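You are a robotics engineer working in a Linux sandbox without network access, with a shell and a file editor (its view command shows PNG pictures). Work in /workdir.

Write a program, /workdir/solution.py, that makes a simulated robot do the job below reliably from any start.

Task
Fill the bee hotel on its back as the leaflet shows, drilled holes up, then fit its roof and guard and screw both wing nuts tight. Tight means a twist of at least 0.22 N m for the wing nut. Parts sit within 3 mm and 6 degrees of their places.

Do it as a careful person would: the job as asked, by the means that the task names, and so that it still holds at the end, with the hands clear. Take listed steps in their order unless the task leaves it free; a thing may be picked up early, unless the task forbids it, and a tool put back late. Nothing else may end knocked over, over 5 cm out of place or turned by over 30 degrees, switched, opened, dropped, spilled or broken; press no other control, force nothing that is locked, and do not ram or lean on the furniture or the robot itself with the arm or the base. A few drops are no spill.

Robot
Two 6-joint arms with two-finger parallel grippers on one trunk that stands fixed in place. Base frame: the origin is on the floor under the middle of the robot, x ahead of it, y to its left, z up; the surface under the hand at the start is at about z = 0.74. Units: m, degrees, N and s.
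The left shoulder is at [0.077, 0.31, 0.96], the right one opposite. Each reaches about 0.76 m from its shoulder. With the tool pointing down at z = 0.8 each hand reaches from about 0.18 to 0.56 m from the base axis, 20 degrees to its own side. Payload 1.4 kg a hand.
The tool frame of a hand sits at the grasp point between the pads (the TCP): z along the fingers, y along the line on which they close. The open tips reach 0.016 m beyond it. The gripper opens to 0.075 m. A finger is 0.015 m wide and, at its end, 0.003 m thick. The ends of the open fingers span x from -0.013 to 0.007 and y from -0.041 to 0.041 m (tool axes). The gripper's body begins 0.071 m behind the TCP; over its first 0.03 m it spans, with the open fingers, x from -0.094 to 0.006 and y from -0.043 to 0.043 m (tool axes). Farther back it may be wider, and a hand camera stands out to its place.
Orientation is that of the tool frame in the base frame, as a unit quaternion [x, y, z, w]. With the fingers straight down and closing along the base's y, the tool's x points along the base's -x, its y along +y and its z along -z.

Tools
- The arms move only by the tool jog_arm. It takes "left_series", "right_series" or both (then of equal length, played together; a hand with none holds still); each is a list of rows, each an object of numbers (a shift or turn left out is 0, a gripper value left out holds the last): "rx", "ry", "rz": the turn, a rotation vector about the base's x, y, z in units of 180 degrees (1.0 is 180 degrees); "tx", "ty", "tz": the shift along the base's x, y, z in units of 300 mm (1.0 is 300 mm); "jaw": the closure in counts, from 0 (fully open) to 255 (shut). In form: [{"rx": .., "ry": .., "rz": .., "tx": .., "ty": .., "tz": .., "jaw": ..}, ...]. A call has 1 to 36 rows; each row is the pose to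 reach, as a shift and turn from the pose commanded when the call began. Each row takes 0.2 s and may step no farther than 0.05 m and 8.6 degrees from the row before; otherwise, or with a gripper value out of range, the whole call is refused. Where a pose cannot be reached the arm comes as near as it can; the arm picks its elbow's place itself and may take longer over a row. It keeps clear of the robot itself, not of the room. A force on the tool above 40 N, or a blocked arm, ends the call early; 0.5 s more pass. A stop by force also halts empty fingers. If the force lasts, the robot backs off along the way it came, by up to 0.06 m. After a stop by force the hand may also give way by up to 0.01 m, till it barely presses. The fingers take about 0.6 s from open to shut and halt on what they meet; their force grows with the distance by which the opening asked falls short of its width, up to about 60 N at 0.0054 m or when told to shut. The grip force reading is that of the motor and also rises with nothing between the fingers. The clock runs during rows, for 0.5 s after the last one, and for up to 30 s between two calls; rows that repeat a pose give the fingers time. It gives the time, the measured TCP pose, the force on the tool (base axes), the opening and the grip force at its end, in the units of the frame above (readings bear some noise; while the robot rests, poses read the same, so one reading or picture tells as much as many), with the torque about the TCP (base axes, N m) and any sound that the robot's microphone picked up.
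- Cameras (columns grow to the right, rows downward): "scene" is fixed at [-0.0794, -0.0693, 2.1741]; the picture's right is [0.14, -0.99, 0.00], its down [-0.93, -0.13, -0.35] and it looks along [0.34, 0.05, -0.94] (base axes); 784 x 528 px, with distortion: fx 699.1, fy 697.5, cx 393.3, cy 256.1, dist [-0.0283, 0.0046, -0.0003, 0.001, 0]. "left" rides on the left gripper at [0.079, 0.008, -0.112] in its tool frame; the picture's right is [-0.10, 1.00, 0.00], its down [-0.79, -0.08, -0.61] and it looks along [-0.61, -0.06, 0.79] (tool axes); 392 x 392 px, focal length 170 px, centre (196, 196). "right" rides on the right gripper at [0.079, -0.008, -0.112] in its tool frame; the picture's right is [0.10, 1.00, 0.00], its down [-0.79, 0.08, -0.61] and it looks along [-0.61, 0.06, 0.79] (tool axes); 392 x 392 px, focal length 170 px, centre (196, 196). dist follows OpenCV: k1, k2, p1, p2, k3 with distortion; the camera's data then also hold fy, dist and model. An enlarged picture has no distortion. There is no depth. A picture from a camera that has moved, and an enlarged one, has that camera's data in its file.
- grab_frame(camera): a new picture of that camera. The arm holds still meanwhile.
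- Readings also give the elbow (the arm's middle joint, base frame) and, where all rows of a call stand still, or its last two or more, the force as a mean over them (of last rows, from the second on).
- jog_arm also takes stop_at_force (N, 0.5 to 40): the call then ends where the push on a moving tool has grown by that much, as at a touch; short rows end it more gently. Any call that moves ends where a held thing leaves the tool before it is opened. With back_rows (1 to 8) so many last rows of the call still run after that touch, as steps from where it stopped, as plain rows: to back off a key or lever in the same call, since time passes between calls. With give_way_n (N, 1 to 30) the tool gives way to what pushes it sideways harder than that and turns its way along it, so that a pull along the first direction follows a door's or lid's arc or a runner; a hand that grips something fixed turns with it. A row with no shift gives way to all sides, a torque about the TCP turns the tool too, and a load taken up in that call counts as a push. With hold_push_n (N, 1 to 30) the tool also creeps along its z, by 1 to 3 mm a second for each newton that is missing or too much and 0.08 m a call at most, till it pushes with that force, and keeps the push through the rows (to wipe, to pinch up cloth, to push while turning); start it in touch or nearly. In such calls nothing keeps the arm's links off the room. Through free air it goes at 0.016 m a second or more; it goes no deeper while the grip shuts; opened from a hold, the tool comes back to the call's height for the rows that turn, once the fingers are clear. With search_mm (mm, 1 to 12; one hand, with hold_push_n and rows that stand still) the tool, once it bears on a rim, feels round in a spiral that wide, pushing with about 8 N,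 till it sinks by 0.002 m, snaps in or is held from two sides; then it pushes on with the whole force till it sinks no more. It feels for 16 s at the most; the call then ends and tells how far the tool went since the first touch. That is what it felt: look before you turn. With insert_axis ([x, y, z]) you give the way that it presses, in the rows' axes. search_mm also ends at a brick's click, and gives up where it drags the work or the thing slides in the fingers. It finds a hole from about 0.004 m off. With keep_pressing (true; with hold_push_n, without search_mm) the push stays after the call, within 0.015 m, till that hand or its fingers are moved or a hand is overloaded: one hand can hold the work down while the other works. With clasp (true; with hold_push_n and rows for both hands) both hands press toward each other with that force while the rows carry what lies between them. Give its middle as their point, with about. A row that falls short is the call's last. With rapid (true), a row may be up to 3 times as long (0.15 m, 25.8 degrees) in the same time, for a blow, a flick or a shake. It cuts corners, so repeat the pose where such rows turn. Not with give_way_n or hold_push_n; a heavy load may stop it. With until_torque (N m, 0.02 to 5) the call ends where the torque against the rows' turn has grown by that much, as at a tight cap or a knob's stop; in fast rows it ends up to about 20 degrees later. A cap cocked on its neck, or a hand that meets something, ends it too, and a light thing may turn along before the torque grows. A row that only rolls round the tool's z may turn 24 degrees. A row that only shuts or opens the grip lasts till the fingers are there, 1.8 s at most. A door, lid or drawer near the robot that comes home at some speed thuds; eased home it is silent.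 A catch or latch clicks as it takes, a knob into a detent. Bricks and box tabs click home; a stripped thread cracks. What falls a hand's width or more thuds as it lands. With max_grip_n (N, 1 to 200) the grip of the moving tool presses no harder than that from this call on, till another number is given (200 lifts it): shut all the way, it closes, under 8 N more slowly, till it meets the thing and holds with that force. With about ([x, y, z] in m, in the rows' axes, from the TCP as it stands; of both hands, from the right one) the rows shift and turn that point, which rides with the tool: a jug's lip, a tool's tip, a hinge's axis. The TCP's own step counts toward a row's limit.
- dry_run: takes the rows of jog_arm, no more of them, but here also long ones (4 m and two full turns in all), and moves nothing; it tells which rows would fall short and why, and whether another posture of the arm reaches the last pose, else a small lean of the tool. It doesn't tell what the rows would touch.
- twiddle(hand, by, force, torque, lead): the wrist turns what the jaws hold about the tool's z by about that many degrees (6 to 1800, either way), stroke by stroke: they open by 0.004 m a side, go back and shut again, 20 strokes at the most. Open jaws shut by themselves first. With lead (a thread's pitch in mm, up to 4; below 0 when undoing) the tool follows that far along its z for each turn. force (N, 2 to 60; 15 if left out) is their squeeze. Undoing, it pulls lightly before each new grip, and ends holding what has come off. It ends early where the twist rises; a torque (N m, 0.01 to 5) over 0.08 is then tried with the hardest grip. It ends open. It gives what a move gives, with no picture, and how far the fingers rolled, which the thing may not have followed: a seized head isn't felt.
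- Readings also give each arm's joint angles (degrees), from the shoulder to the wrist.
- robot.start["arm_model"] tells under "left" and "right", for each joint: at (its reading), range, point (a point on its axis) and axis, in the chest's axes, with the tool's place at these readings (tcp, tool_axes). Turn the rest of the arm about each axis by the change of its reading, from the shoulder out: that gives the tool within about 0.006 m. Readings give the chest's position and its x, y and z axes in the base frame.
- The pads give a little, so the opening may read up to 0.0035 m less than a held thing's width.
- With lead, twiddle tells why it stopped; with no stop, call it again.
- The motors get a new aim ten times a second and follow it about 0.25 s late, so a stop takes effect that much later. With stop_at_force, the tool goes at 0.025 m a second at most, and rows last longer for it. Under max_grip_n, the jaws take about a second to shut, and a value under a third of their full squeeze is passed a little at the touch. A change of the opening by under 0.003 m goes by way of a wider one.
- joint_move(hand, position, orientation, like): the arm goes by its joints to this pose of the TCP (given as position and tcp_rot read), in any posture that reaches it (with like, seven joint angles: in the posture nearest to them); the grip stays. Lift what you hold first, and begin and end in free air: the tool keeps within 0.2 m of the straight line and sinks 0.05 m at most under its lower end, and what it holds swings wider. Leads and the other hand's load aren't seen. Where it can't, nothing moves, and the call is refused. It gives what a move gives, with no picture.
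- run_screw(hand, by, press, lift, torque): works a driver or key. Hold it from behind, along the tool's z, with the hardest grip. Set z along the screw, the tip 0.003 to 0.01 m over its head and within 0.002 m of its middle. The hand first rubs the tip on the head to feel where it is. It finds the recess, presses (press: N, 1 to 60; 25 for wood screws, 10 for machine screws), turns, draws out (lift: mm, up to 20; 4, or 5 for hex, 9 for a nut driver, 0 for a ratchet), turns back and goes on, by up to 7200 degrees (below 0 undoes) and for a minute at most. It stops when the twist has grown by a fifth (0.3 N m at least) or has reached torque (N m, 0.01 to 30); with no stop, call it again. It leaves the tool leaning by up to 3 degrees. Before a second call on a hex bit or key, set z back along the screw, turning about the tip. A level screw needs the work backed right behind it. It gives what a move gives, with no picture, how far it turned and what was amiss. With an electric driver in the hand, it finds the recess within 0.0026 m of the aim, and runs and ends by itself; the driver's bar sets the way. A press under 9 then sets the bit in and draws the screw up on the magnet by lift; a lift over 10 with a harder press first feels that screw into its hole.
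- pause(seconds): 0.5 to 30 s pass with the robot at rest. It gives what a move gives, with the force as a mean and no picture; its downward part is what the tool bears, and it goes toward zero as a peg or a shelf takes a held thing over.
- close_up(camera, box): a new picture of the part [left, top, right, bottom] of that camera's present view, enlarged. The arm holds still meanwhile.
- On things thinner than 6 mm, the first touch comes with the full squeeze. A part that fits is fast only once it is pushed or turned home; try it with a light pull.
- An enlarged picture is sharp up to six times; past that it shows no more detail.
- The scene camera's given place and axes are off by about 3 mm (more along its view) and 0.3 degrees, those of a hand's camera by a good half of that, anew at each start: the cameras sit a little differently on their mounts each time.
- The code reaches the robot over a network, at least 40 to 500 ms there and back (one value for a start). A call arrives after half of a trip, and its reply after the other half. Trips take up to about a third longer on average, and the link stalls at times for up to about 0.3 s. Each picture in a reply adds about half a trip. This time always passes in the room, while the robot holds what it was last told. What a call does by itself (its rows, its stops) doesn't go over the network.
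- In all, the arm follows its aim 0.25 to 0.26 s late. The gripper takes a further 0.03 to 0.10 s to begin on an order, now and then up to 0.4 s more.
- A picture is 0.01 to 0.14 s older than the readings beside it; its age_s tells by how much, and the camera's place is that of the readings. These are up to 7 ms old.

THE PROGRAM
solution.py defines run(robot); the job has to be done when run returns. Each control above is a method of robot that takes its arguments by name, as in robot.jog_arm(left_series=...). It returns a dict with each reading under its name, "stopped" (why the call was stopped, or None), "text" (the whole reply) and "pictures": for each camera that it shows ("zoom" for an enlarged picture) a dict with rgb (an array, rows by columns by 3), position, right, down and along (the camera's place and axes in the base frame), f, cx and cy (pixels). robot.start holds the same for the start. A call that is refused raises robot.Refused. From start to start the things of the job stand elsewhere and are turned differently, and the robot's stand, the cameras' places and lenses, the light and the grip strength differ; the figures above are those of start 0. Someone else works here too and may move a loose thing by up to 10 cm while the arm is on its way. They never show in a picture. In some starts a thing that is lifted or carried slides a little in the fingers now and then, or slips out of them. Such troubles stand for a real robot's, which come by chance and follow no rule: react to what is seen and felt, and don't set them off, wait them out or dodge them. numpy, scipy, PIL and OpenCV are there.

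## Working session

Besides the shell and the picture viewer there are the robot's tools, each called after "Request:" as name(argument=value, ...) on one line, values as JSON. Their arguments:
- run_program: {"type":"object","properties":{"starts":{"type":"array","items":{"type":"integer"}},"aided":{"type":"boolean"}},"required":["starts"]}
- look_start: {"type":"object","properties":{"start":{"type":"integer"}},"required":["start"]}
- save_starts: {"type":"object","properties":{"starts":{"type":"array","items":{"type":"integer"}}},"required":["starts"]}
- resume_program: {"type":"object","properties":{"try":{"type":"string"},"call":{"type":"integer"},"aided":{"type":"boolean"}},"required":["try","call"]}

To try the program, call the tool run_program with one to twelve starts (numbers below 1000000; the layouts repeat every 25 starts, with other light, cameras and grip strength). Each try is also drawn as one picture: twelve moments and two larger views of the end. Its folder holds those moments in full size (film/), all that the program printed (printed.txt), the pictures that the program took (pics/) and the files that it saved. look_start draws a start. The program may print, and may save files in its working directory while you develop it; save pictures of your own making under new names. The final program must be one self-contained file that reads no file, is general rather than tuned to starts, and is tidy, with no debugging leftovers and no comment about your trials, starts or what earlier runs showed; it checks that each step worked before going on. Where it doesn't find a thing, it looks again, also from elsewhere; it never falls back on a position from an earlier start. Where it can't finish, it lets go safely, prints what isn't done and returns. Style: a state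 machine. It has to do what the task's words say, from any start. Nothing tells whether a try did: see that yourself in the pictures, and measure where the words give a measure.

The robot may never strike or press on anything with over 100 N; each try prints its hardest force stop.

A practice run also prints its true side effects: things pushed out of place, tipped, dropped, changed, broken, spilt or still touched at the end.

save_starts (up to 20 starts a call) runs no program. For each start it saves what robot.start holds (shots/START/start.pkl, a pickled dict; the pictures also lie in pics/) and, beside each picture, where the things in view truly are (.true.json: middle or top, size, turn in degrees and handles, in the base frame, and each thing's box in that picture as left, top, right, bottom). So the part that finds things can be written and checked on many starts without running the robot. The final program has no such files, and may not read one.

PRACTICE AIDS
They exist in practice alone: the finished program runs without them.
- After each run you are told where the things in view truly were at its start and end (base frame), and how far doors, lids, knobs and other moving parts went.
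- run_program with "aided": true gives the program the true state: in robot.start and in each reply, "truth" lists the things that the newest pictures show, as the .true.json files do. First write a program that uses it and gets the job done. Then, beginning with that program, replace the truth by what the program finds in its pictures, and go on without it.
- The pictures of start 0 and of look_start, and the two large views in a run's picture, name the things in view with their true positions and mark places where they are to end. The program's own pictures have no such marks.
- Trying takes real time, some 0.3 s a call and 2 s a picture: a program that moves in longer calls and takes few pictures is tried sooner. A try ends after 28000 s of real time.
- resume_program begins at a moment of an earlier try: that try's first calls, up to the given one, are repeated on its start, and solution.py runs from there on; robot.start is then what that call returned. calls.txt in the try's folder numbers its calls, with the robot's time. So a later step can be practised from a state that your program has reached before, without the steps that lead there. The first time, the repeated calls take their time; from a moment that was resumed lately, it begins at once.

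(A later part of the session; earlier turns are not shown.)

Request:
run_program(starts=[65,129,125,133,156,159,160,136,63,95,155,128])

```text
start 65: the program ran to its end; ended at 2511 s after 1452 calls; force stops 1, the hardest at 40 N; side effects: none; picture: runs/034_start65/film.png
truly, at the start (base frame, m): hotel case middle [0.442, -0.119, 0.787], turned -100.0 degrees; long divider middle [0.555, 0.24, 0.777], turned -90.0 degrees; short divider middle [0.5, 0.24, 0.777], turned -90.0 degrees; bamboo cane middle [0.313, 0.077, 0.777], turned 36.0 degrees; bamboo cane middle [0.5, 0.126, 0.777], turned 24.0 degrees; bamboo cane middle [0.537, 0.009, 0.769], turned -39.0 degrees; bamboo cane middle [0.264, 0.003, 0.769], turned -31.0 degrees; bamboo cane middle [0.447, 0.403, 0.769], turned 92.0 degrees; bamboo cane middle [0.485, 0.01, 0.769], turned 3.0 degrees; nesting tube middle [0.573, 0.134, 0.777], turned 132.0 degrees; nesting tube middle [0.697, 0.25, 0.769], turned -122.0 degrees; nesting tube middle [0.625, 0.211, 0.751], turned 88.0 degrees; nesting tube middle [0.273, 0.391, 0.769], turned -47.0 degrees; drilled block middle [0.546, 0.393, 0.769], turned 172.0 degrees; drilled block middle [0.292, -0.054, 0.769], turned -115.0 degrees; birch log middle [0.374, 0.053, 0.777], turned -111.0 degrees
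truly, at the end (base frame, m): hotel case middle [0.34, -0.099, 0.787], turned -150.0 degrees; long divider middle [0.338, -0.095, 0.781], turned 30.0 degrees; short divider middle [0.338, -0.095, 0.781], turned -60.0 degrees; bamboo cane middle [0.342, -0.071, 0.781], turned 1.0 degrees; bamboo cane middle [0.328, -0.048, 0.781], turned -7.0 degrees; bamboo cane middle [0.365, -0.027, 0.781], turned -40.0 degrees; bamboo cane middle [0.361, -0.061, 0.781], turned 30.0 degrees; bamboo cane middle [0.347, -0.038, 0.781], turned 16.0 degrees; bamboo cane middle [0.379, -0.051, 0.781], turned -7.0 degrees; nesting tube middle [0.343, -0.144, 0.781], turned 89.0 degrees; nesting tube middle [0.301, -0.136, 0.781], turned -161.0 degrees; nesting tube middle [0.328, -0.121, 0.781], turned 68.0 degrees; nesting tube middle [0.314, -0.16, 0.781], turned -168.0 degrees; drilled block middle [0.276, -0.095, 0.781], turned 30.0 degrees; drilled block middle [0.304, -0.079, 0.781], turned -150.0 degrees; birch log middle [0.383, -0.103, 0.781], turned -66.0 degrees
survey: stopped in row 13 (right hand): the force on the tool passed its limit at 40 N (the readings are from after the stop); the commanded pose is now the measured one
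Not done: 1 x roof, 1 x guard, 2 x wing nut.

start 129: the program ran to its end; ended at 1902 s after 1140 calls; force stops 0; side effects: none; picture: runs/034_start129/film.png
truly, at the start (base frame, m): hotel case middle [0.402, 0.036, 0.787], turned -29.0 degrees; long divider middle [0.605, 0.39, 0.777], turned -90.0 degrees; short divider middle [0.55, 0.39, 0.777], turned -90.0 degrees; bamboo cane middle [0.419, 0.578, 0.769], turned -123.0 degrees; bamboo cane middle [0.499, 0.558, 0.769], turned -125.0 degrees; bamboo cane middle [0.376, 0.548, 0.769], turned -74.0 degrees; bamboo cane middle [0.44, 0.178, 0.769], turned -143.0 degrees; bamboo cane middle [0.559, 0.264, 0.777], turned 179.0 degrees; bamboo cane middle [0.514, 0.249, 0.777], turned -108.0 degrees; nesting tube middle [0.492, 0.145, 0.751], turned -178.0 degrees; nesting tube middle [0.43, 0.307, 0.777], turned -69.0 degrees; nesting tube middle [0.274, 0.163, 0.751], turned 125.0 degrees; nesting tube middle [0.702, 0.324, 0.769], turned -172.0 degrees; drilled block middle [0.327, 0.328, 0.777], turned 2.0 degrees; drilled block middle [0.373, 0.435, 0.777], turned 176.0 degrees; birch log middle [0.598, 0.169, 0.773], turned -110.0 degrees
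truly, at the end (base frame, m): hotel case middle [0.362, 0.018, 0.787], turned -89.0 degrees; short divider middle [0.357, 0.018, 0.781], turned 1.0 degrees; bamboo cane middle [0.34, 0.033, 0.781], turned -165.0 degrees; bamboo cane middle [0.311, 0.075, 0.781], turned -109.0 degrees; bamboo cane middle [0.312, 0.054, 0.781], turned -110.0 degrees; bamboo cane middle [0.339, 0.054, 0.781], turned -126.0 degrees; bamboo cane middle [0.339, 0.075, 0.781], turned 113.0 degrees; bamboo cane middle [0.312, 0.033, 0.781], turned -98.0 degrees; nesting tube middle [0.402, -0.002, 0.781], turned -127.0 degrees; nesting tube middle [0.402, -0.034, 0.781], turned -82.0 degrees; nesting tube middle [0.375, -0.034, 0.781], turned -7.0 degrees; nesting tube middle [0.375, -0.002, 0.781], turned -105.0 degrees; drilled block middle [0.328, -0.037, 0.781], turned -90.0 degrees; drilled block middle [0.327, -0.003, 0.781], turned 91.0 degrees; birch log middle [0.386, 0.055, 0.781], turned -105.0 degrees; gable roof middle [0.464, 0.019, 0.783], turned -89.0 degrees
carry: the long divider did not go in
Not done: 2 x wing nut.

start 125: the program ran to its end; ended at 2091 s after 1070 calls; force stops 0; side effects: none; picture: runs/034_start125/film.png
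truly, at the start (base frame, m): hotel case middle [0.501, -0.04, 0.787], turned 89.0 degrees; long divider middle [0.603, 0.289, 0.777], turned -90.0 degrees; short divider middle [0.548, 0.289, 0.777], turned -90.0 degrees; bamboo cane middle [0.505, 0.112, 0.777], turned 65.0 degrees; bamboo cane middle [0.37, 0.192, 0.777], turned 174.0 degrees; bamboo cane middle [0.409, 0.056, 0.748], turned -180.0 degrees; bamboo cane middle [0.383, 0.272, 0.777], turned 92.0 degrees; bamboo cane middle [0.311, 0.429, 0.769], turned 45.0 degrees; bamboo cane middle [0.412, 0.136, 0.777], turned 176.0 degrees; nesting tube middle [0.507, 0.26, 0.777], turned -23.0 degrees; nesting tube middle [0.336, 0.338, 0.777], turned 165.0 degrees; nesting tube middle [0.352, 0.491, 0.769], turned -104.0 degrees; nesting tube middle [0.342, -0.076, 0.769], turned 135.0 degrees; drilled block middle [0.471, 0.166, 0.777], turned 64.0 degrees; drilled block middle [0.482, 0.467, 0.769], turned 15.0 degrees; birch log middle [0.724, 0.253, 0.769], turned 136.0 degrees
truly, at the end (base frame, m): hotel case middle [0.36, -0.081, 0.787], turned -180.0 degrees; long divider middle [0.361, -0.076, 0.781], turned 0.0 degrees; short divider middle [0.36, -0.076, 0.781], turned -89.0 degrees; bamboo cane middle [0.418, -0.058, 0.781], turned 66.0 degrees; bamboo cane middle [0.397, -0.031, 0.781], turned 104.0 degrees; bamboo cane middle [0.418, -0.031, 0.781], turned -114.0 degrees; bamboo cane middle [0.375, -0.031, 0.781], turned 173.0 degrees; nesting tube middle [0.34, -0.094, 0.781], turned -19.0 degrees; nesting tube middle [0.308, -0.094, 0.781], turned 130.0 degrees; nesting tube middle [0.34, -0.121, 0.781], turned -179.0 degrees; nesting tube middle [0.308, -0.121, 0.781], turned 122.0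 degrees; drilled block middle [0.341, -0.044, 0.781], turned 0.0 degrees; drilled block middle [0.307, -0.046, 0.781], turned -180.0 degrees; birch log middle [0.396, -0.106, 0.781], turned 76.0 degrees; gable roof middle [0.361, -0.184, 0.783], turned -180.0 degrees; mesh guard middle [0.36, -0.076, 0.824], turned -180.0 degrees
carry: the bamboo cane left the fingers
carry: the drilled block left the fingers
The bee hotel is filled, and its roof, guard and nuts are on.

start 133: the program ran to its end; ended at 2289 s after 1023 calls; force stops 0; side effects: none; picture: runs/034_start133/film.png
truly, at the start (base frame, m): hotel case middle [0.493, 0.079, 0.787], turned -91.0 degrees; long divider middle [0.655, 0.39, 0.777], turned -90.0 degrees; short divider middle [0.6, 0.39, 0.777], turned -90.0 degrees; bamboo cane middle [0.44, 0.194, 0.777], turned -167.0 degrees; bamboo cane middle [0.474, 0.484, 0.777], turned -7.0 degrees; bamboo cane middle [0.524, 0.42, 0.777], turned 20.0 degrees; bamboo cane middle [0.459, 0.234, 0.777], turned -138.0 degrees; bamboo cane middle [0.332, 0.352, 0.769], turned -17.0 degrees; bamboo cane middle [0.38, -0.011, 0.769], turned -149.0 degrees; nesting tube middle [0.58, 0.197, 0.777], turned 89.0 degrees; nesting tube middle [0.727, 0.362, 0.769], turned -121.0 degrees; nesting tube middle [0.374, 0.133, 0.769], turned -16.0 degrees; nesting tube middle [0.331, 0.266, 0.769], turned 67.0 degrees; drilled block middle [0.519, 0.253, 0.777], turned 44.0 degrees; drilled block middle [0.539, 0.563, 0.769], turned -110.0 degrees; birch log middle [0.686, 0.015, 0.769], turned -22.0 degrees
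truly, at the end (base frame, m): hotel case middle [0.422, 0.06, 0.787], turned 90.0 degrees; short divider middle [0.426, 0.059, 0.781], turned 180.0 degrees; bamboo cane middle [0.47, 0.045, 0.781], turned -83.0 degrees; bamboo cane middle [0.47, 0.023, 0.781], turned -37.0 degrees; bamboo cane middle [0.47, 0.002, 0.781], turned 122.0 degrees; bamboo cane middle [0.443, 0.045, 0.781], turned -84.0 degrees; bamboo cane middle [0.443, 0.024, 0.781], turned -30.0 degrees; bamboo cane middle [0.444, 0.001, 0.781], turned -53.0 degrees; nesting tube middle [0.408, 0.112, 0.781], turned -111.0 degrees; nesting tube middle [0.409, 0.08, 0.781], turned -97.0 degrees; nesting tube middle [0.382, 0.113, 0.781], turned 33.0 degrees; nesting tube middle [0.381, 0.08, 0.781], turned 66.0 degrees; drilled block middle [0.457, 0.078, 0.781], turned 90.0 degrees; drilled block middle [0.455, 0.113, 0.781], turned -90.0 degrees; birch log middle [0.394, 0.023, 0.781], turned -23.0 degrees; gable roof middle [0.319, 0.059, 0.783], turned 90.0 degrees
The bee hotel is filled, and its roof, guard and nuts are on.

start 156: the program ran to its end; ended at 2542 s after 1068 calls; force stops 0; side effects: none; picture: runs/034_start156/film.png
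truly, at the start (base frame, m): hotel case middle [0.476, -0.055, 0.787], turned -90.0 degrees; long divider middle [0.605, 0.29, 0.777], turned -90.0 degrees; short divider middle [0.55, 0.29, 0.777], turned -90.0 degrees; bamboo cane middle [0.327, 0.015, 0.769], turned 163.0 degrees; bamboo cane middle [0.383, 0.324, 0.777], turned -36.0 degrees; bamboo cane middle [0.521, 0.373, 0.777], turned -90.0 degrees; bamboo cane middle [0.498, 0.151, 0.777], turned -45.0 degrees; bamboo cane middle [0.594, -0.146, 0.769], turned -105.0 degrees; bamboo cane middle [0.292, -0.092, 0.769], turned 88.0 degrees; nesting tube middle [0.33, 0.3, 0.777], turned 74.0 degrees; nesting tube middle [0.356, -0.03, 0.769], turned -3.0 degrees; nesting tube middle [0.427, 0.418, 0.769], turned 55.0 degrees; nesting tube middle [0.316, 0.429, 0.769], turned -25.0 degrees; drilled block middle [0.611, 0.063, 0.773], turned 139.0 degrees; drilled block middle [0.531, 0.096, 0.777], turned 88.0 degrees; birch log middle [0.778, 0.269, 0.769], turned -134.0 degrees
truly, at the end (base frame, m): hotel case middle [0.391, -0.029, 0.787], turned 121.0 degrees; long divider middle [0.395, -0.026, 0.781], turned -59.0 degrees; short divider middle [0.395, -0.026, 0.781], turned -149.0 degrees; bamboo cane middle [0.451, -0.035, 0.781], turned 54.0 degrees; bamboo cane middle [0.441, -0.017, 0.781], turned -119.0 degrees; bamboo cane middle [0.439, -0.067, 0.781], turned -53.0 degrees; bamboo cane middle [0.462, -0.053, 0.781], turned -96.0 degrees; bamboo cane middle [0.428, -0.049, 0.781], turned 98.0 degrees; nesting tube middle [0.345, -0.032, 0.781], turned -77.0 degrees; drilled block middle [0.394, 0.036, 0.781], turned -59.0 degrees; drilled block middle [0.412, 0.006, 0.781], turned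 121.0 degrees; birch log middle [0.385, -0.071, 0.781], turned 60.0 degrees; gable roof middle [0.302, -0.082, 0.783], turned 121.0 degrees; mesh guard middle [0.396, -0.026, 0.824], turned -59.0 degrees; wing nut middle [0.354, 0.041, 0.83], turned 102.0 degrees; wing nut middle [0.435, -0.094, 0.83], turned 95.0 degrees
The bee hotel is filled, and its roof, guard and nuts are on.

start 159: the program ran to its end; ended at 2036 s after 962 calls; force stops 0; side effects: none; picture: runs/034_start159/film.png
truly, at the start (base frame, m): hotel case middle [0.447, -0.059, 0.787], turned 15.0 degrees; long divider middle [0.605, 0.29, 0.777], turned -90.0 degrees; short divider middle [0.55, 0.29, 0.777], turned -90.0 degrees; bamboo cane middle [0.281, 0.073, 0.769], turned -159.0 degrees; bamboo cane middle [0.283, 0.355, 0.769], turned -113.0 degrees; bamboo cane middle [0.581, -0.001, 0.769], turned -141.0 degrees; bamboo cane middle [0.507, 0.223, 0.777], turned 53.0 degrees; bamboo cane middle [0.316, -0.148, 0.769], turned -141.0 degrees; bamboo cane middle [0.623, -0.156, 0.769], turned -171.0 degrees; nesting tube middle [0.3, 0.401, 0.769], turned 129.0 degrees; nesting tube middle [0.384, 0.316, 0.777], turned -75.0 degrees; nesting tube middle [0.281, 0.259, 0.769], turned 144.0 degrees; nesting tube middle [0.313, 0.019, 0.769], turned -120.0 degrees; drilled block middle [0.37, 0.449, 0.769], turned 135.0 degrees; drilled block middle [0.726, 0.239, 0.769], turned 96.0 degrees; birch log middle [0.497, 0.079, 0.775], turned 97.0 degrees
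truly, at the end (base frame, m): hotel case middle [0.404, -0.058, 0.787], turned 121.0 degrees; long divider middle [0.409, -0.056, 0.781], turned -60.0 degrees; short divider middle [0.408, -0.056, 0.781], turned 31.0 degrees; bamboo cane middle [0.442, -0.078, 0.781], turned 173.0 degrees; bamboo cane middle [0.455, -0.047, 0.781], turned -8.0 degrees; bamboo cane middle [0.476, -0.082, 0.781], turned -139.0 degrees; bamboo cane middle [0.432, -0.06, 0.781], turned 25.0 degrees; bamboo cane middle [0.464, -0.065, 0.781], turned -139.0 degrees; bamboo cane middle [0.453, -0.096, 0.781], turned 131.0 degrees; nesting tube middle [0.383, -0.047, 0.781], turned 85.0 degrees; nesting tube middle [0.359, -0.06, 0.781], turned -104.0 degrees; nesting tube middle [0.367, -0.019, 0.781], turned 129.0 degrees; nesting tube middle [0.343, -0.033, 0.781], turned -149.0 degrees; drilled block middle [0.425, -0.023, 0.781], turned -59.0 degrees; drilled block middle [0.409, 0.006, 0.781], turned 121.0 degrees; birch log middle [0.4, -0.103, 0.781], turned 94.0 degrees
The bee hotel is filled, and its roof, guard and nuts are on.

start 160: the program ran to its end; ended at 2458 s after 1290 calls; force stops 0; side effects: none; picture: runs/034_start160/film.png
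truly, at the start (base frame, m): hotel case middle [0.447, 0.024, 0.787], turned 94.0 degrees; long divider middle [0.605, 0.34, 0.777], turned -90.0 degrees; short divider middle [0.55, 0.34, 0.777], turned -90.0 degrees; bamboo cane middle [0.457, 0.198, 0.777], turned -45.0 degrees; bamboo cane middle [0.28, 0.28, 0.769], turned -82.0 degrees; bamboo cane middle [0.318, 0.052, 0.769], turned -122.0 degrees; bamboo cane middle [0.531, 0.196, 0.777], turned -55.0 degrees; bamboo cane middle [0.617, 0.08, 0.769], turned -7.0 degrees; bamboo cane middle [0.483, 0.39, 0.777], turned -18.0 degrees; nesting tube middle [0.41, 0.163, 0.777], turned 173.0 degrees; nesting tube middle [0.32, 0.108, 0.769], turned 35.0 degrees; nesting tube middle [0.299, 0.215, 0.769], turned 162.0 degrees; nesting tube middle [0.286, 0.477, 0.751], turned -168.0 degrees; drilled block middle [0.459, 0.478, 0.769], turned 146.0 degrees; drilled block middle [0.559, 0.484, 0.755], turned -130.0 degrees; birch log middle [0.49, 0.275, 0.777], turned 147.0 degrees
truly, at the end (base frame, m): hotel case middle [0.403, -0.01, 0.787], turned 59.0 degrees; long divider middle [0.406, -0.012, 0.781], turned -121.0 degrees; short divider middle [0.406, -0.012, 0.781], turned 149.0 degrees; bamboo cane middle [0.414, -0.034, 0.781], turned 37.0 degrees; bamboo cane middle [0.402, -0.053, 0.781], turned 38.0 degrees; bamboo cane middle [0.426, -0.066, 0.781], turned -70.0 degrees; bamboo cane middle [0.415, -0.085, 0.781], turned -7.0 degrees; nesting tube middle [0.418, 0.042, 0.781], turned -143.0 degrees; nesting tube middle [0.38, 0.028, 0.781], turned 33.0 degrees; birch log middle [0.362, -0.027, 0.781], turned 116.0 degrees; gable roof middle [0.314, 0.043, 0.783], turned 59.0 degrees; mesh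 guard middle [0.406, -0.012, 0.824], turned 59.0 degrees; wing nut middle [0.447, 0.055, 0.83], turned 142.0 degrees; wing nut middle [0.409, -0.473, 0.747], turned 78.0 degrees; kitchen scale middle [0.1, 0.858, 0.919], turned 0.0 degrees
Not done: 1 x wing nut.

start 136: the program ran to its end; ended at 1219 s after 799 calls; force stops 0; side effects: none; picture: runs/034_start136/film.png
truly, at the start (base frame, m): hotel case middle [0.387, -0.061, 0.787], turned -171.0 degrees; long divider middle [0.605, 0.29, 0.777], turned -90.0 degrees; short divider middle [0.55, 0.29, 0.777], turned -90.0 degrees; bamboo cane middle [0.803, 0.216, 0.769], turned -138.0 degrees; bamboo cane middle [0.387, 0.131, 0.777], turned 13.0 degrees; bamboo cane middle [0.576, 0.037, 0.769], turned 102.0 degrees; bamboo cane middle [0.472, 0.462, 0.769], turned 123.0 degrees; bamboo cane middle [0.332, 0.274, 0.777], turned 179.0 degrees; bamboo cane middle [0.422, 0.159, 0.777], turned -6.0 degrees; nesting tube middle [0.299, 0.209, 0.769], turned 102.0 degrees; nesting tube middle [0.437, 0.374, 0.777], turned 143.0 degrees; nesting tube middle [0.519, -0.006, 0.769], turned -16.0 degrees; nesting tube middle [0.366, 0.445, 0.769], turned 56.0 degrees; drilled block middle [0.553, 0.112, 0.777], turned 164.0 degrees; drilled block middle [0.495, 0.402, 0.775], turned -178.0 degrees; birch log middle [0.66, 0.205, 0.773], turned -91.0 degrees
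truly, at the end (base frame, m): hotel case middle [0.385, -0.029, 0.787], turned 90.0 degrees; long divider middle [0.389, -0.029, 0.781], turned -90.0 degrees; short divider middle [0.39, -0.028, 0.781], turned 0.0 degrees; bamboo cane middle [0.803, 0.216, 0.769], turned -138.0 degrees; bamboo cane middle [0.434, -0.065, 0.781], turned -33.0 degrees; bamboo cane middle [0.406, -0.086, 0.781], turned 100.0 degrees; bamboo cane middle [0.434, -0.044, 0.781], turned 136.0 degrees; bamboo cane middle [0.406, -0.065, 0.781], turned 179.0 degrees; bamboo cane middle [0.407, -0.044, 0.781], turned 69.0 degrees; nesting tube middle [0.299, 0.209, 0.769], turned 102.0 degrees; nesting tube middle [0.438, 0.374, 0.777], turned 143.0 degrees; nesting tube middle [0.519, -0.006, 0.769], turned -16.0 degrees; nesting tube middle [0.366, 0.445, 0.769], turned 56.0 degrees; drilled block middle [0.553, 0.112, 0.777], turned 164.0 degrees; drilled block middle [0.496, 0.402, 0.775], turned -178.0 degrees; birch log middle [0.454, 0.2, 0.777], turned -107.0 degrees
carry: the birch log left the fingers
Not done: 1 x bamboo cane, 4 x nesting tube, 2 x drilled block, 1 x birch log, 1 x roof, 1 x guard, 2 x wing nut.

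start 63: the program ran to its end; ended at 2242 s after 1114 calls; force stops 0; side effects: none; picture: runs/034_start63/film.png
truly, at the start (base frame, m): hotel case middle [0.467, 0.002, 0.787], turned -90.0 degrees; long divider middle [0.605, 0.34, 0.777], turned -90.0 degrees; short divider middle [0.55, 0.34, 0.777], turned -90.0 degrees; bamboo cane middle [0.397, 0.115, 0.763], turned -54.0 degrees; bamboo cane middle [0.426, 0.464, 0.769], turned 21.0 degrees; bamboo cane middle [0.467, 0.178, 0.777], turned 179.0 degrees; bamboo cane middle [0.28, 0.453, 0.769], turned 41.0 degrees; bamboo cane middle [0.312, 0.514, 0.769], turned 101.0 degrees; bamboo cane middle [0.286, 0.255, 0.748], turned -92.0 degrees; nesting tube middle [0.519, 0.179, 0.777], turned 129.0 degrees; nesting tube middle [0.678, 0.319, 0.769], turned -34.0 degrees; nesting tube middle [0.407, 0.505, 0.769], turned 4.0 degrees; nesting tube middle [0.285, 0.347, 0.769], turned 176.0 degrees; drilled block middle [0.761, 0.27, 0.769], turned 37.0 degrees; drilled block middle [0.326, -0.017, 0.769], turned -32.0 degrees; birch log middle [0.594, 0.024, 0.769], turned -86.0 degrees
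truly, at the end (base frame, m): hotel case middle [0.39, -0.01, 0.787], turned -119.0 degrees; long divider middle [0.385, -0.008, 0.781], turned 61.0 degrees; short divider middle [0.386, -0.008, 0.781], turned 151.0 degrees; bamboo cane middle [0.398, 0.051, 0.781], turned -21.0 degrees; bamboo cane middle [0.355, 0.027, 0.781], turned -11.0 degrees; bamboo cane middle [0.378, 0.014, 0.781], turned 149.0 degrees; bamboo cane middle [0.388, 0.032, 0.781], turned -35.0 degrees; bamboo cane middle [0.364, 0.045, 0.781], turned 38.0 degrees; bamboo cane middle [0.374, 0.064, 0.781], turned -128.0 degrees; nesting tube middle [0.376, -0.063, 0.781], turned 49.0 degrees; drilled block middle [0.333, -0.04, 0.781], turned 61.0 degrees; drilled block middle [0.35, -0.01, 0.781], turned -119.0 degrees; birch log middle [0.428, 0.011, 0.781], turned -114.0 degrees; gable roof middle [0.48, -0.059, 0.783], turned -118.0 degrees; mesh guard middle [0.386, -0.007, 0.824], turned 61.0 degrees; wing nut middle [0.423, 0.061, 0.83], turned -35.0 degrees
carry: the short divider did not go in
pick: stopped in row 3 (left hand): the held thing left the tool; the commanded pose is now the measured one
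The bee hotel is filled, and its roof, guard and nuts are on.

start 95: the program ran to its end; ended at 1893 s after 976 calls; force stops 0; side effects: none; picture: runs/034_start95/film.png
truly, at the start (base frame, m): hotel case middle [0.425, 0.045, 0.787], turned -90.0 degrees; long divider middle [0.555, 0.39, 0.777], turned -90.0 degrees; short divider middle [0.5, 0.39, 0.777], turned -90.0 degrees; bamboo cane middle [0.471, 0.159, 0.769], turned 4.0 degrees; bamboo cane middle [0.277, 0.246, 0.777], turned 8.0 degrees; bamboo cane middle [0.431, 0.16, 0.748], turned 1.0 degrees; bamboo cane middle [0.233, 0.336, 0.769], turned -112.0 degrees; bamboo cane middle [0.236, 0.304, 0.748], turned 88.0 degrees; bamboo cane middle [0.538, 0.18, 0.769], turned -55.0 degrees; nesting tube middle [0.581, 0.271, 0.777], turned -171.0 degrees; nesting tube middle [0.254, 0.162, 0.769], turned 35.0 degrees; nesting tube middle [0.498, 0.282, 0.777], turned 165.0 degrees; nesting tube middle [0.369, 0.163, 0.769], turned -89.0 degrees; drilled block middle [0.397, 0.578, 0.769], turned -39.0 degrees; drilled block middle [0.454, 0.355, 0.777], turned -128.0 degrees; birch log middle [0.265, 0.065, 0.769], turned -63.0 degrees
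truly, at the end (base frame, m): hotel case middle [0.311, 0.027, 0.787], turned -90.0 degrees; long divider middle [0.307, 0.027, 0.781], turned -90.0 degrees; short divider middle [0.307, 0.026, 0.781], turned 180.0 degrees; bamboo cane middle [0.289, 0.063, 0.781], turned 23.0 degrees; bamboo cane middle [0.262, 0.063, 0.781], turned 21.0 degrees; bamboo cane middle [0.289, 0.084, 0.781], turned 168.0 degrees; bamboo cane middle [0.289, 0.042, 0.781], turned -143.0 degrees; bamboo cane middle [0.262, 0.084, 0.781], turned 131.0 degrees; bamboo cane middle [0.262, 0.042, 0.781], turned -128.0 degrees; nesting tube middle [0.324, 0.006, 0.781], turned 98.0 degrees; nesting tube middle [0.323, -0.026, 0.781], turned 19.0 degrees; nesting tube middle [0.351, -0.026, 0.781], turned 150.0 degrees; nesting tube middle [0.351, 0.006, 0.781], turned -88.0 degrees; drilled block middle [0.275, 0.007, 0.781], turned -90.0 degrees; drilled block middle [0.275, -0.027, 0.781], turned -90.0 degrees; birch log middle [0.336, 0.063, 0.781], turned -63.0 degrees
The bee hotel is filled, and its roof, guard and nuts are on.

start 155: the program ran to its end; ended at 2404 s after 1097 calls; force stops 0; side effects: none; picture: runs/034_start155/film.png
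truly, at the start (base frame, m): hotel case middle [0.392, -0.01, 0.787], turned -122.0 degrees; long divider middle [0.605, 0.34, 0.777], turned -90.0 degrees; short divider middle [0.55, 0.34, 0.777], turned -90.0 degrees; bamboo cane middle [0.294, 0.418, 0.769], turned 139.0 degrees; bamboo cane middle [0.354, 0.392, 0.777], turned -43.0 degrees; bamboo cane middle [0.541, 0.475, 0.748], turned 180.0 degrees; bamboo cane middle [0.614, 0.131, 0.769], turned 103.0 degrees; bamboo cane middle [0.543, 0.228, 0.777], turned -137.0 degrees; bamboo cane middle [0.565, -0.036, 0.769], turned -146.0 degrees; nesting tube middle [0.276, 0.129, 0.751], turned 113.0 degrees; nesting tube middle [0.416, 0.378, 0.777], turned 98.0 degrees; nesting tube middle [0.693, 0.385, 0.769], turned 137.0 degrees; nesting tube middle [0.561, 0.147, 0.777], turned -33.0 degrees; drilled block middle [0.435, 0.489, 0.755], turned 64.0 degrees; drilled block middle [0.474, 0.264, 0.777], turned 149.0 degrees; birch log middle [0.48, 0.196, 0.777], turned -1.0 degrees
truly, at the end (base frame, m): hotel case middle [0.389, -0.006, 0.787], turned 61.0 degrees; long divider middle [0.393, -0.009, 0.781], turned -119.0 degrees; short divider middle [0.393, -0.009, 0.781], turned 151.0 degrees; bamboo cane middle [0.391, -0.049, 0.781], turned 84.0 degrees; bamboo cane middle [0.401, -0.031, 0.781], turned -4.0 degrees; bamboo cane middle [0.404, -0.081, 0.781], turned 143.0 degrees; bamboo cane middle [0.381, -0.068, 0.781], turned -7.0 degrees; bamboo cane middle [0.415, -0.063, 0.781], turned -144.0 degrees; bamboo cane middle [0.425, -0.043, 0.781], turned -144.0 degrees; nesting tube middle [0.388, 0.017, 0.781], turned 113.0 degrees; nesting tube middle [0.38, 0.058, 0.781], turned 68.0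 degrees; nesting tube middle [0.404, 0.046, 0.781], turned 128.0 degrees; nesting tube middle [0.365, 0.031, 0.781], turned -154.0 degrees; drilled block middle [0.446, 0.023, 0.781], turned -120.0 degrees; drilled block middle [0.431, -0.007, 0.781], turned 60.0 degrees; birch log middle [0.35, -0.027, 0.781], turned 12.0 degrees
no view from the side: right hand out of reach, approached as far as the arm can
no view from the side: right hand out of reach, approached as far as the arm can
carry: the bamboo cane left the fingers
The bee hotel is filled, and its roof, guard and nuts are on.

start 128: the program ran to its end; ended at 2421 s after 937 calls; force stops 0; side effects: none; picture: runs/034_start128/film.png
truly, at the start (base frame, m): hotel case middle [0.476, -0.005, 0.787], turned -90.0 degrees; long divider middle [0.605, 0.34, 0.777], turned -90.0 degrees; short divider middle [0.55, 0.34, 0.777], turned -90.0 degrees; bamboo cane middle [0.368, 0.489, 0.769], turned -175.0 degrees; bamboo cane middle [0.374, 0.419, 0.777], turned 127.0 degrees; bamboo cane middle [0.588, 0.198, 0.777], turned -164.0 degrees; bamboo cane middle [0.675, 0.273, 0.769], turned -116.0 degrees; bamboo cane middle [0.421, 0.36, 0.777], turned 176.0 degrees; bamboo cane middle [0.445, 0.49, 0.769], turned -174.0 degrees; nesting tube middle [0.287, 0.372, 0.769], turned 127.0 degrees; nesting tube middle [0.316, 0.097, 0.769], turned -31.0 degrees; nesting tube middle [0.37, 0.378, 0.777], turned -5.0 degrees; nesting tube middle [0.364, 0.046, 0.769], turned 69.0 degrees; drilled block middle [0.292, 0.449, 0.773], turned 88.0 degrees; drilled block middle [0.393, 0.307, 0.777], turned 57.0 degrees; birch log middle [0.532, 0.223, 0.777], turned 166.0 degrees
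truly, at the end (base frame, m): hotel case middle [0.389, 0.001, 0.787], turned 119.0 degrees; long divider middle [0.393, 0.004, 0.781], turned 119.0 degrees; short divider middle [0.393, 0.004, 0.781], turned -151.0 degrees; bamboo cane middle [0.436, -0.039, 0.781], turned -170.0 degrees; bamboo cane middle [0.459, -0.025, 0.781], turned 97.0 degrees; nesting tube middle [0.328, 0.028, 0.781], turned 98.0 degrees; nesting tube middle [0.344, -0.001, 0.781], turned -63.0 degrees; nesting tube middle [0.351, 0.041, 0.781], turned 112.0 degrees; drilled block middle [0.394, 0.065, 0.781], turned 119.0 degrees; birch log middle [0.383, -0.043, 0.781], turned 180.0 degrees; gable roof middle [0.336, -0.594, 0.783], turned 119.0 degrees; mesh guard middle [0.479, -0.201, 0.766], turned 80.0 degrees; wing nut middle [0.41, -0.534, 0.75], turned 150.0 degrees; wing nut middle [0.397, -0.372, 0.758], turned 155.0 degrees; kitchen scale middle [0.1, 0.858, 0.919], turned 0.0 degrees; parts board middle [0.475, -0.3, 0.748], turned -90.0 degrees
Not done: 1 x roof, 1 x guard, 2 x wing nut.
```

```bash
cd /workdir && wc -l src/*.py && ls runs | tail -15
```

```text
## Context 8 (from 20:05): memory cut, specks fallback, exp/build.py -> final.py (copy to solution.py for validation), exp/sv.py = recorded surveys (dataset(name)), t34 = detection test
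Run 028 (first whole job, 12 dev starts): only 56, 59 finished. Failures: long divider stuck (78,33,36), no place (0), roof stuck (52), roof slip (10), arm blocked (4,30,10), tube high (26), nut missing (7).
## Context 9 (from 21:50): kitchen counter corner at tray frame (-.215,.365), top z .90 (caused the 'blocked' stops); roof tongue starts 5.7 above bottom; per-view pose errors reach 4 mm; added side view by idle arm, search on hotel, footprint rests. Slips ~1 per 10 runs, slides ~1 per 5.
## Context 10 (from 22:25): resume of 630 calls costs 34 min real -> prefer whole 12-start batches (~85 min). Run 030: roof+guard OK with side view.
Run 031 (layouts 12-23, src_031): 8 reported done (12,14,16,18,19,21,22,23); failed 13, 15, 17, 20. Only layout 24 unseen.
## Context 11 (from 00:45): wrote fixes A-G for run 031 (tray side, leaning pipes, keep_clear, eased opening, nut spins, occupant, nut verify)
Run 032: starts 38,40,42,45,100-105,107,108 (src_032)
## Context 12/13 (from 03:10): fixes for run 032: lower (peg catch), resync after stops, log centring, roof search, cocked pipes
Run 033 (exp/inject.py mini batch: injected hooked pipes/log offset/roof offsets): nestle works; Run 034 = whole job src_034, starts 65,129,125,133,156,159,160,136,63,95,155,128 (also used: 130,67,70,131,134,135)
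   263 src/arm.py
    56 src/calib.py
    88 src/cam.py
   235 src/find.py
   115 src/fit.py
   140 src/geom.py
   239 src/handle.py
   241 src/job.py
    62 src/kin.py
   123 src/kinds.py
    89 src/plan.py
   289 src/planner.py
   377 src/scout.py
   131 src/shape.py
   201 src/things.py
   176 src/world.py
  2825 total
033_start135
033_start67
033_start70
034_start125
034_start128
034_start129
034_start133
034_start136
034_start155
034_start156
034_start159
034_start160
034_start63
034_start65
034_start95
```

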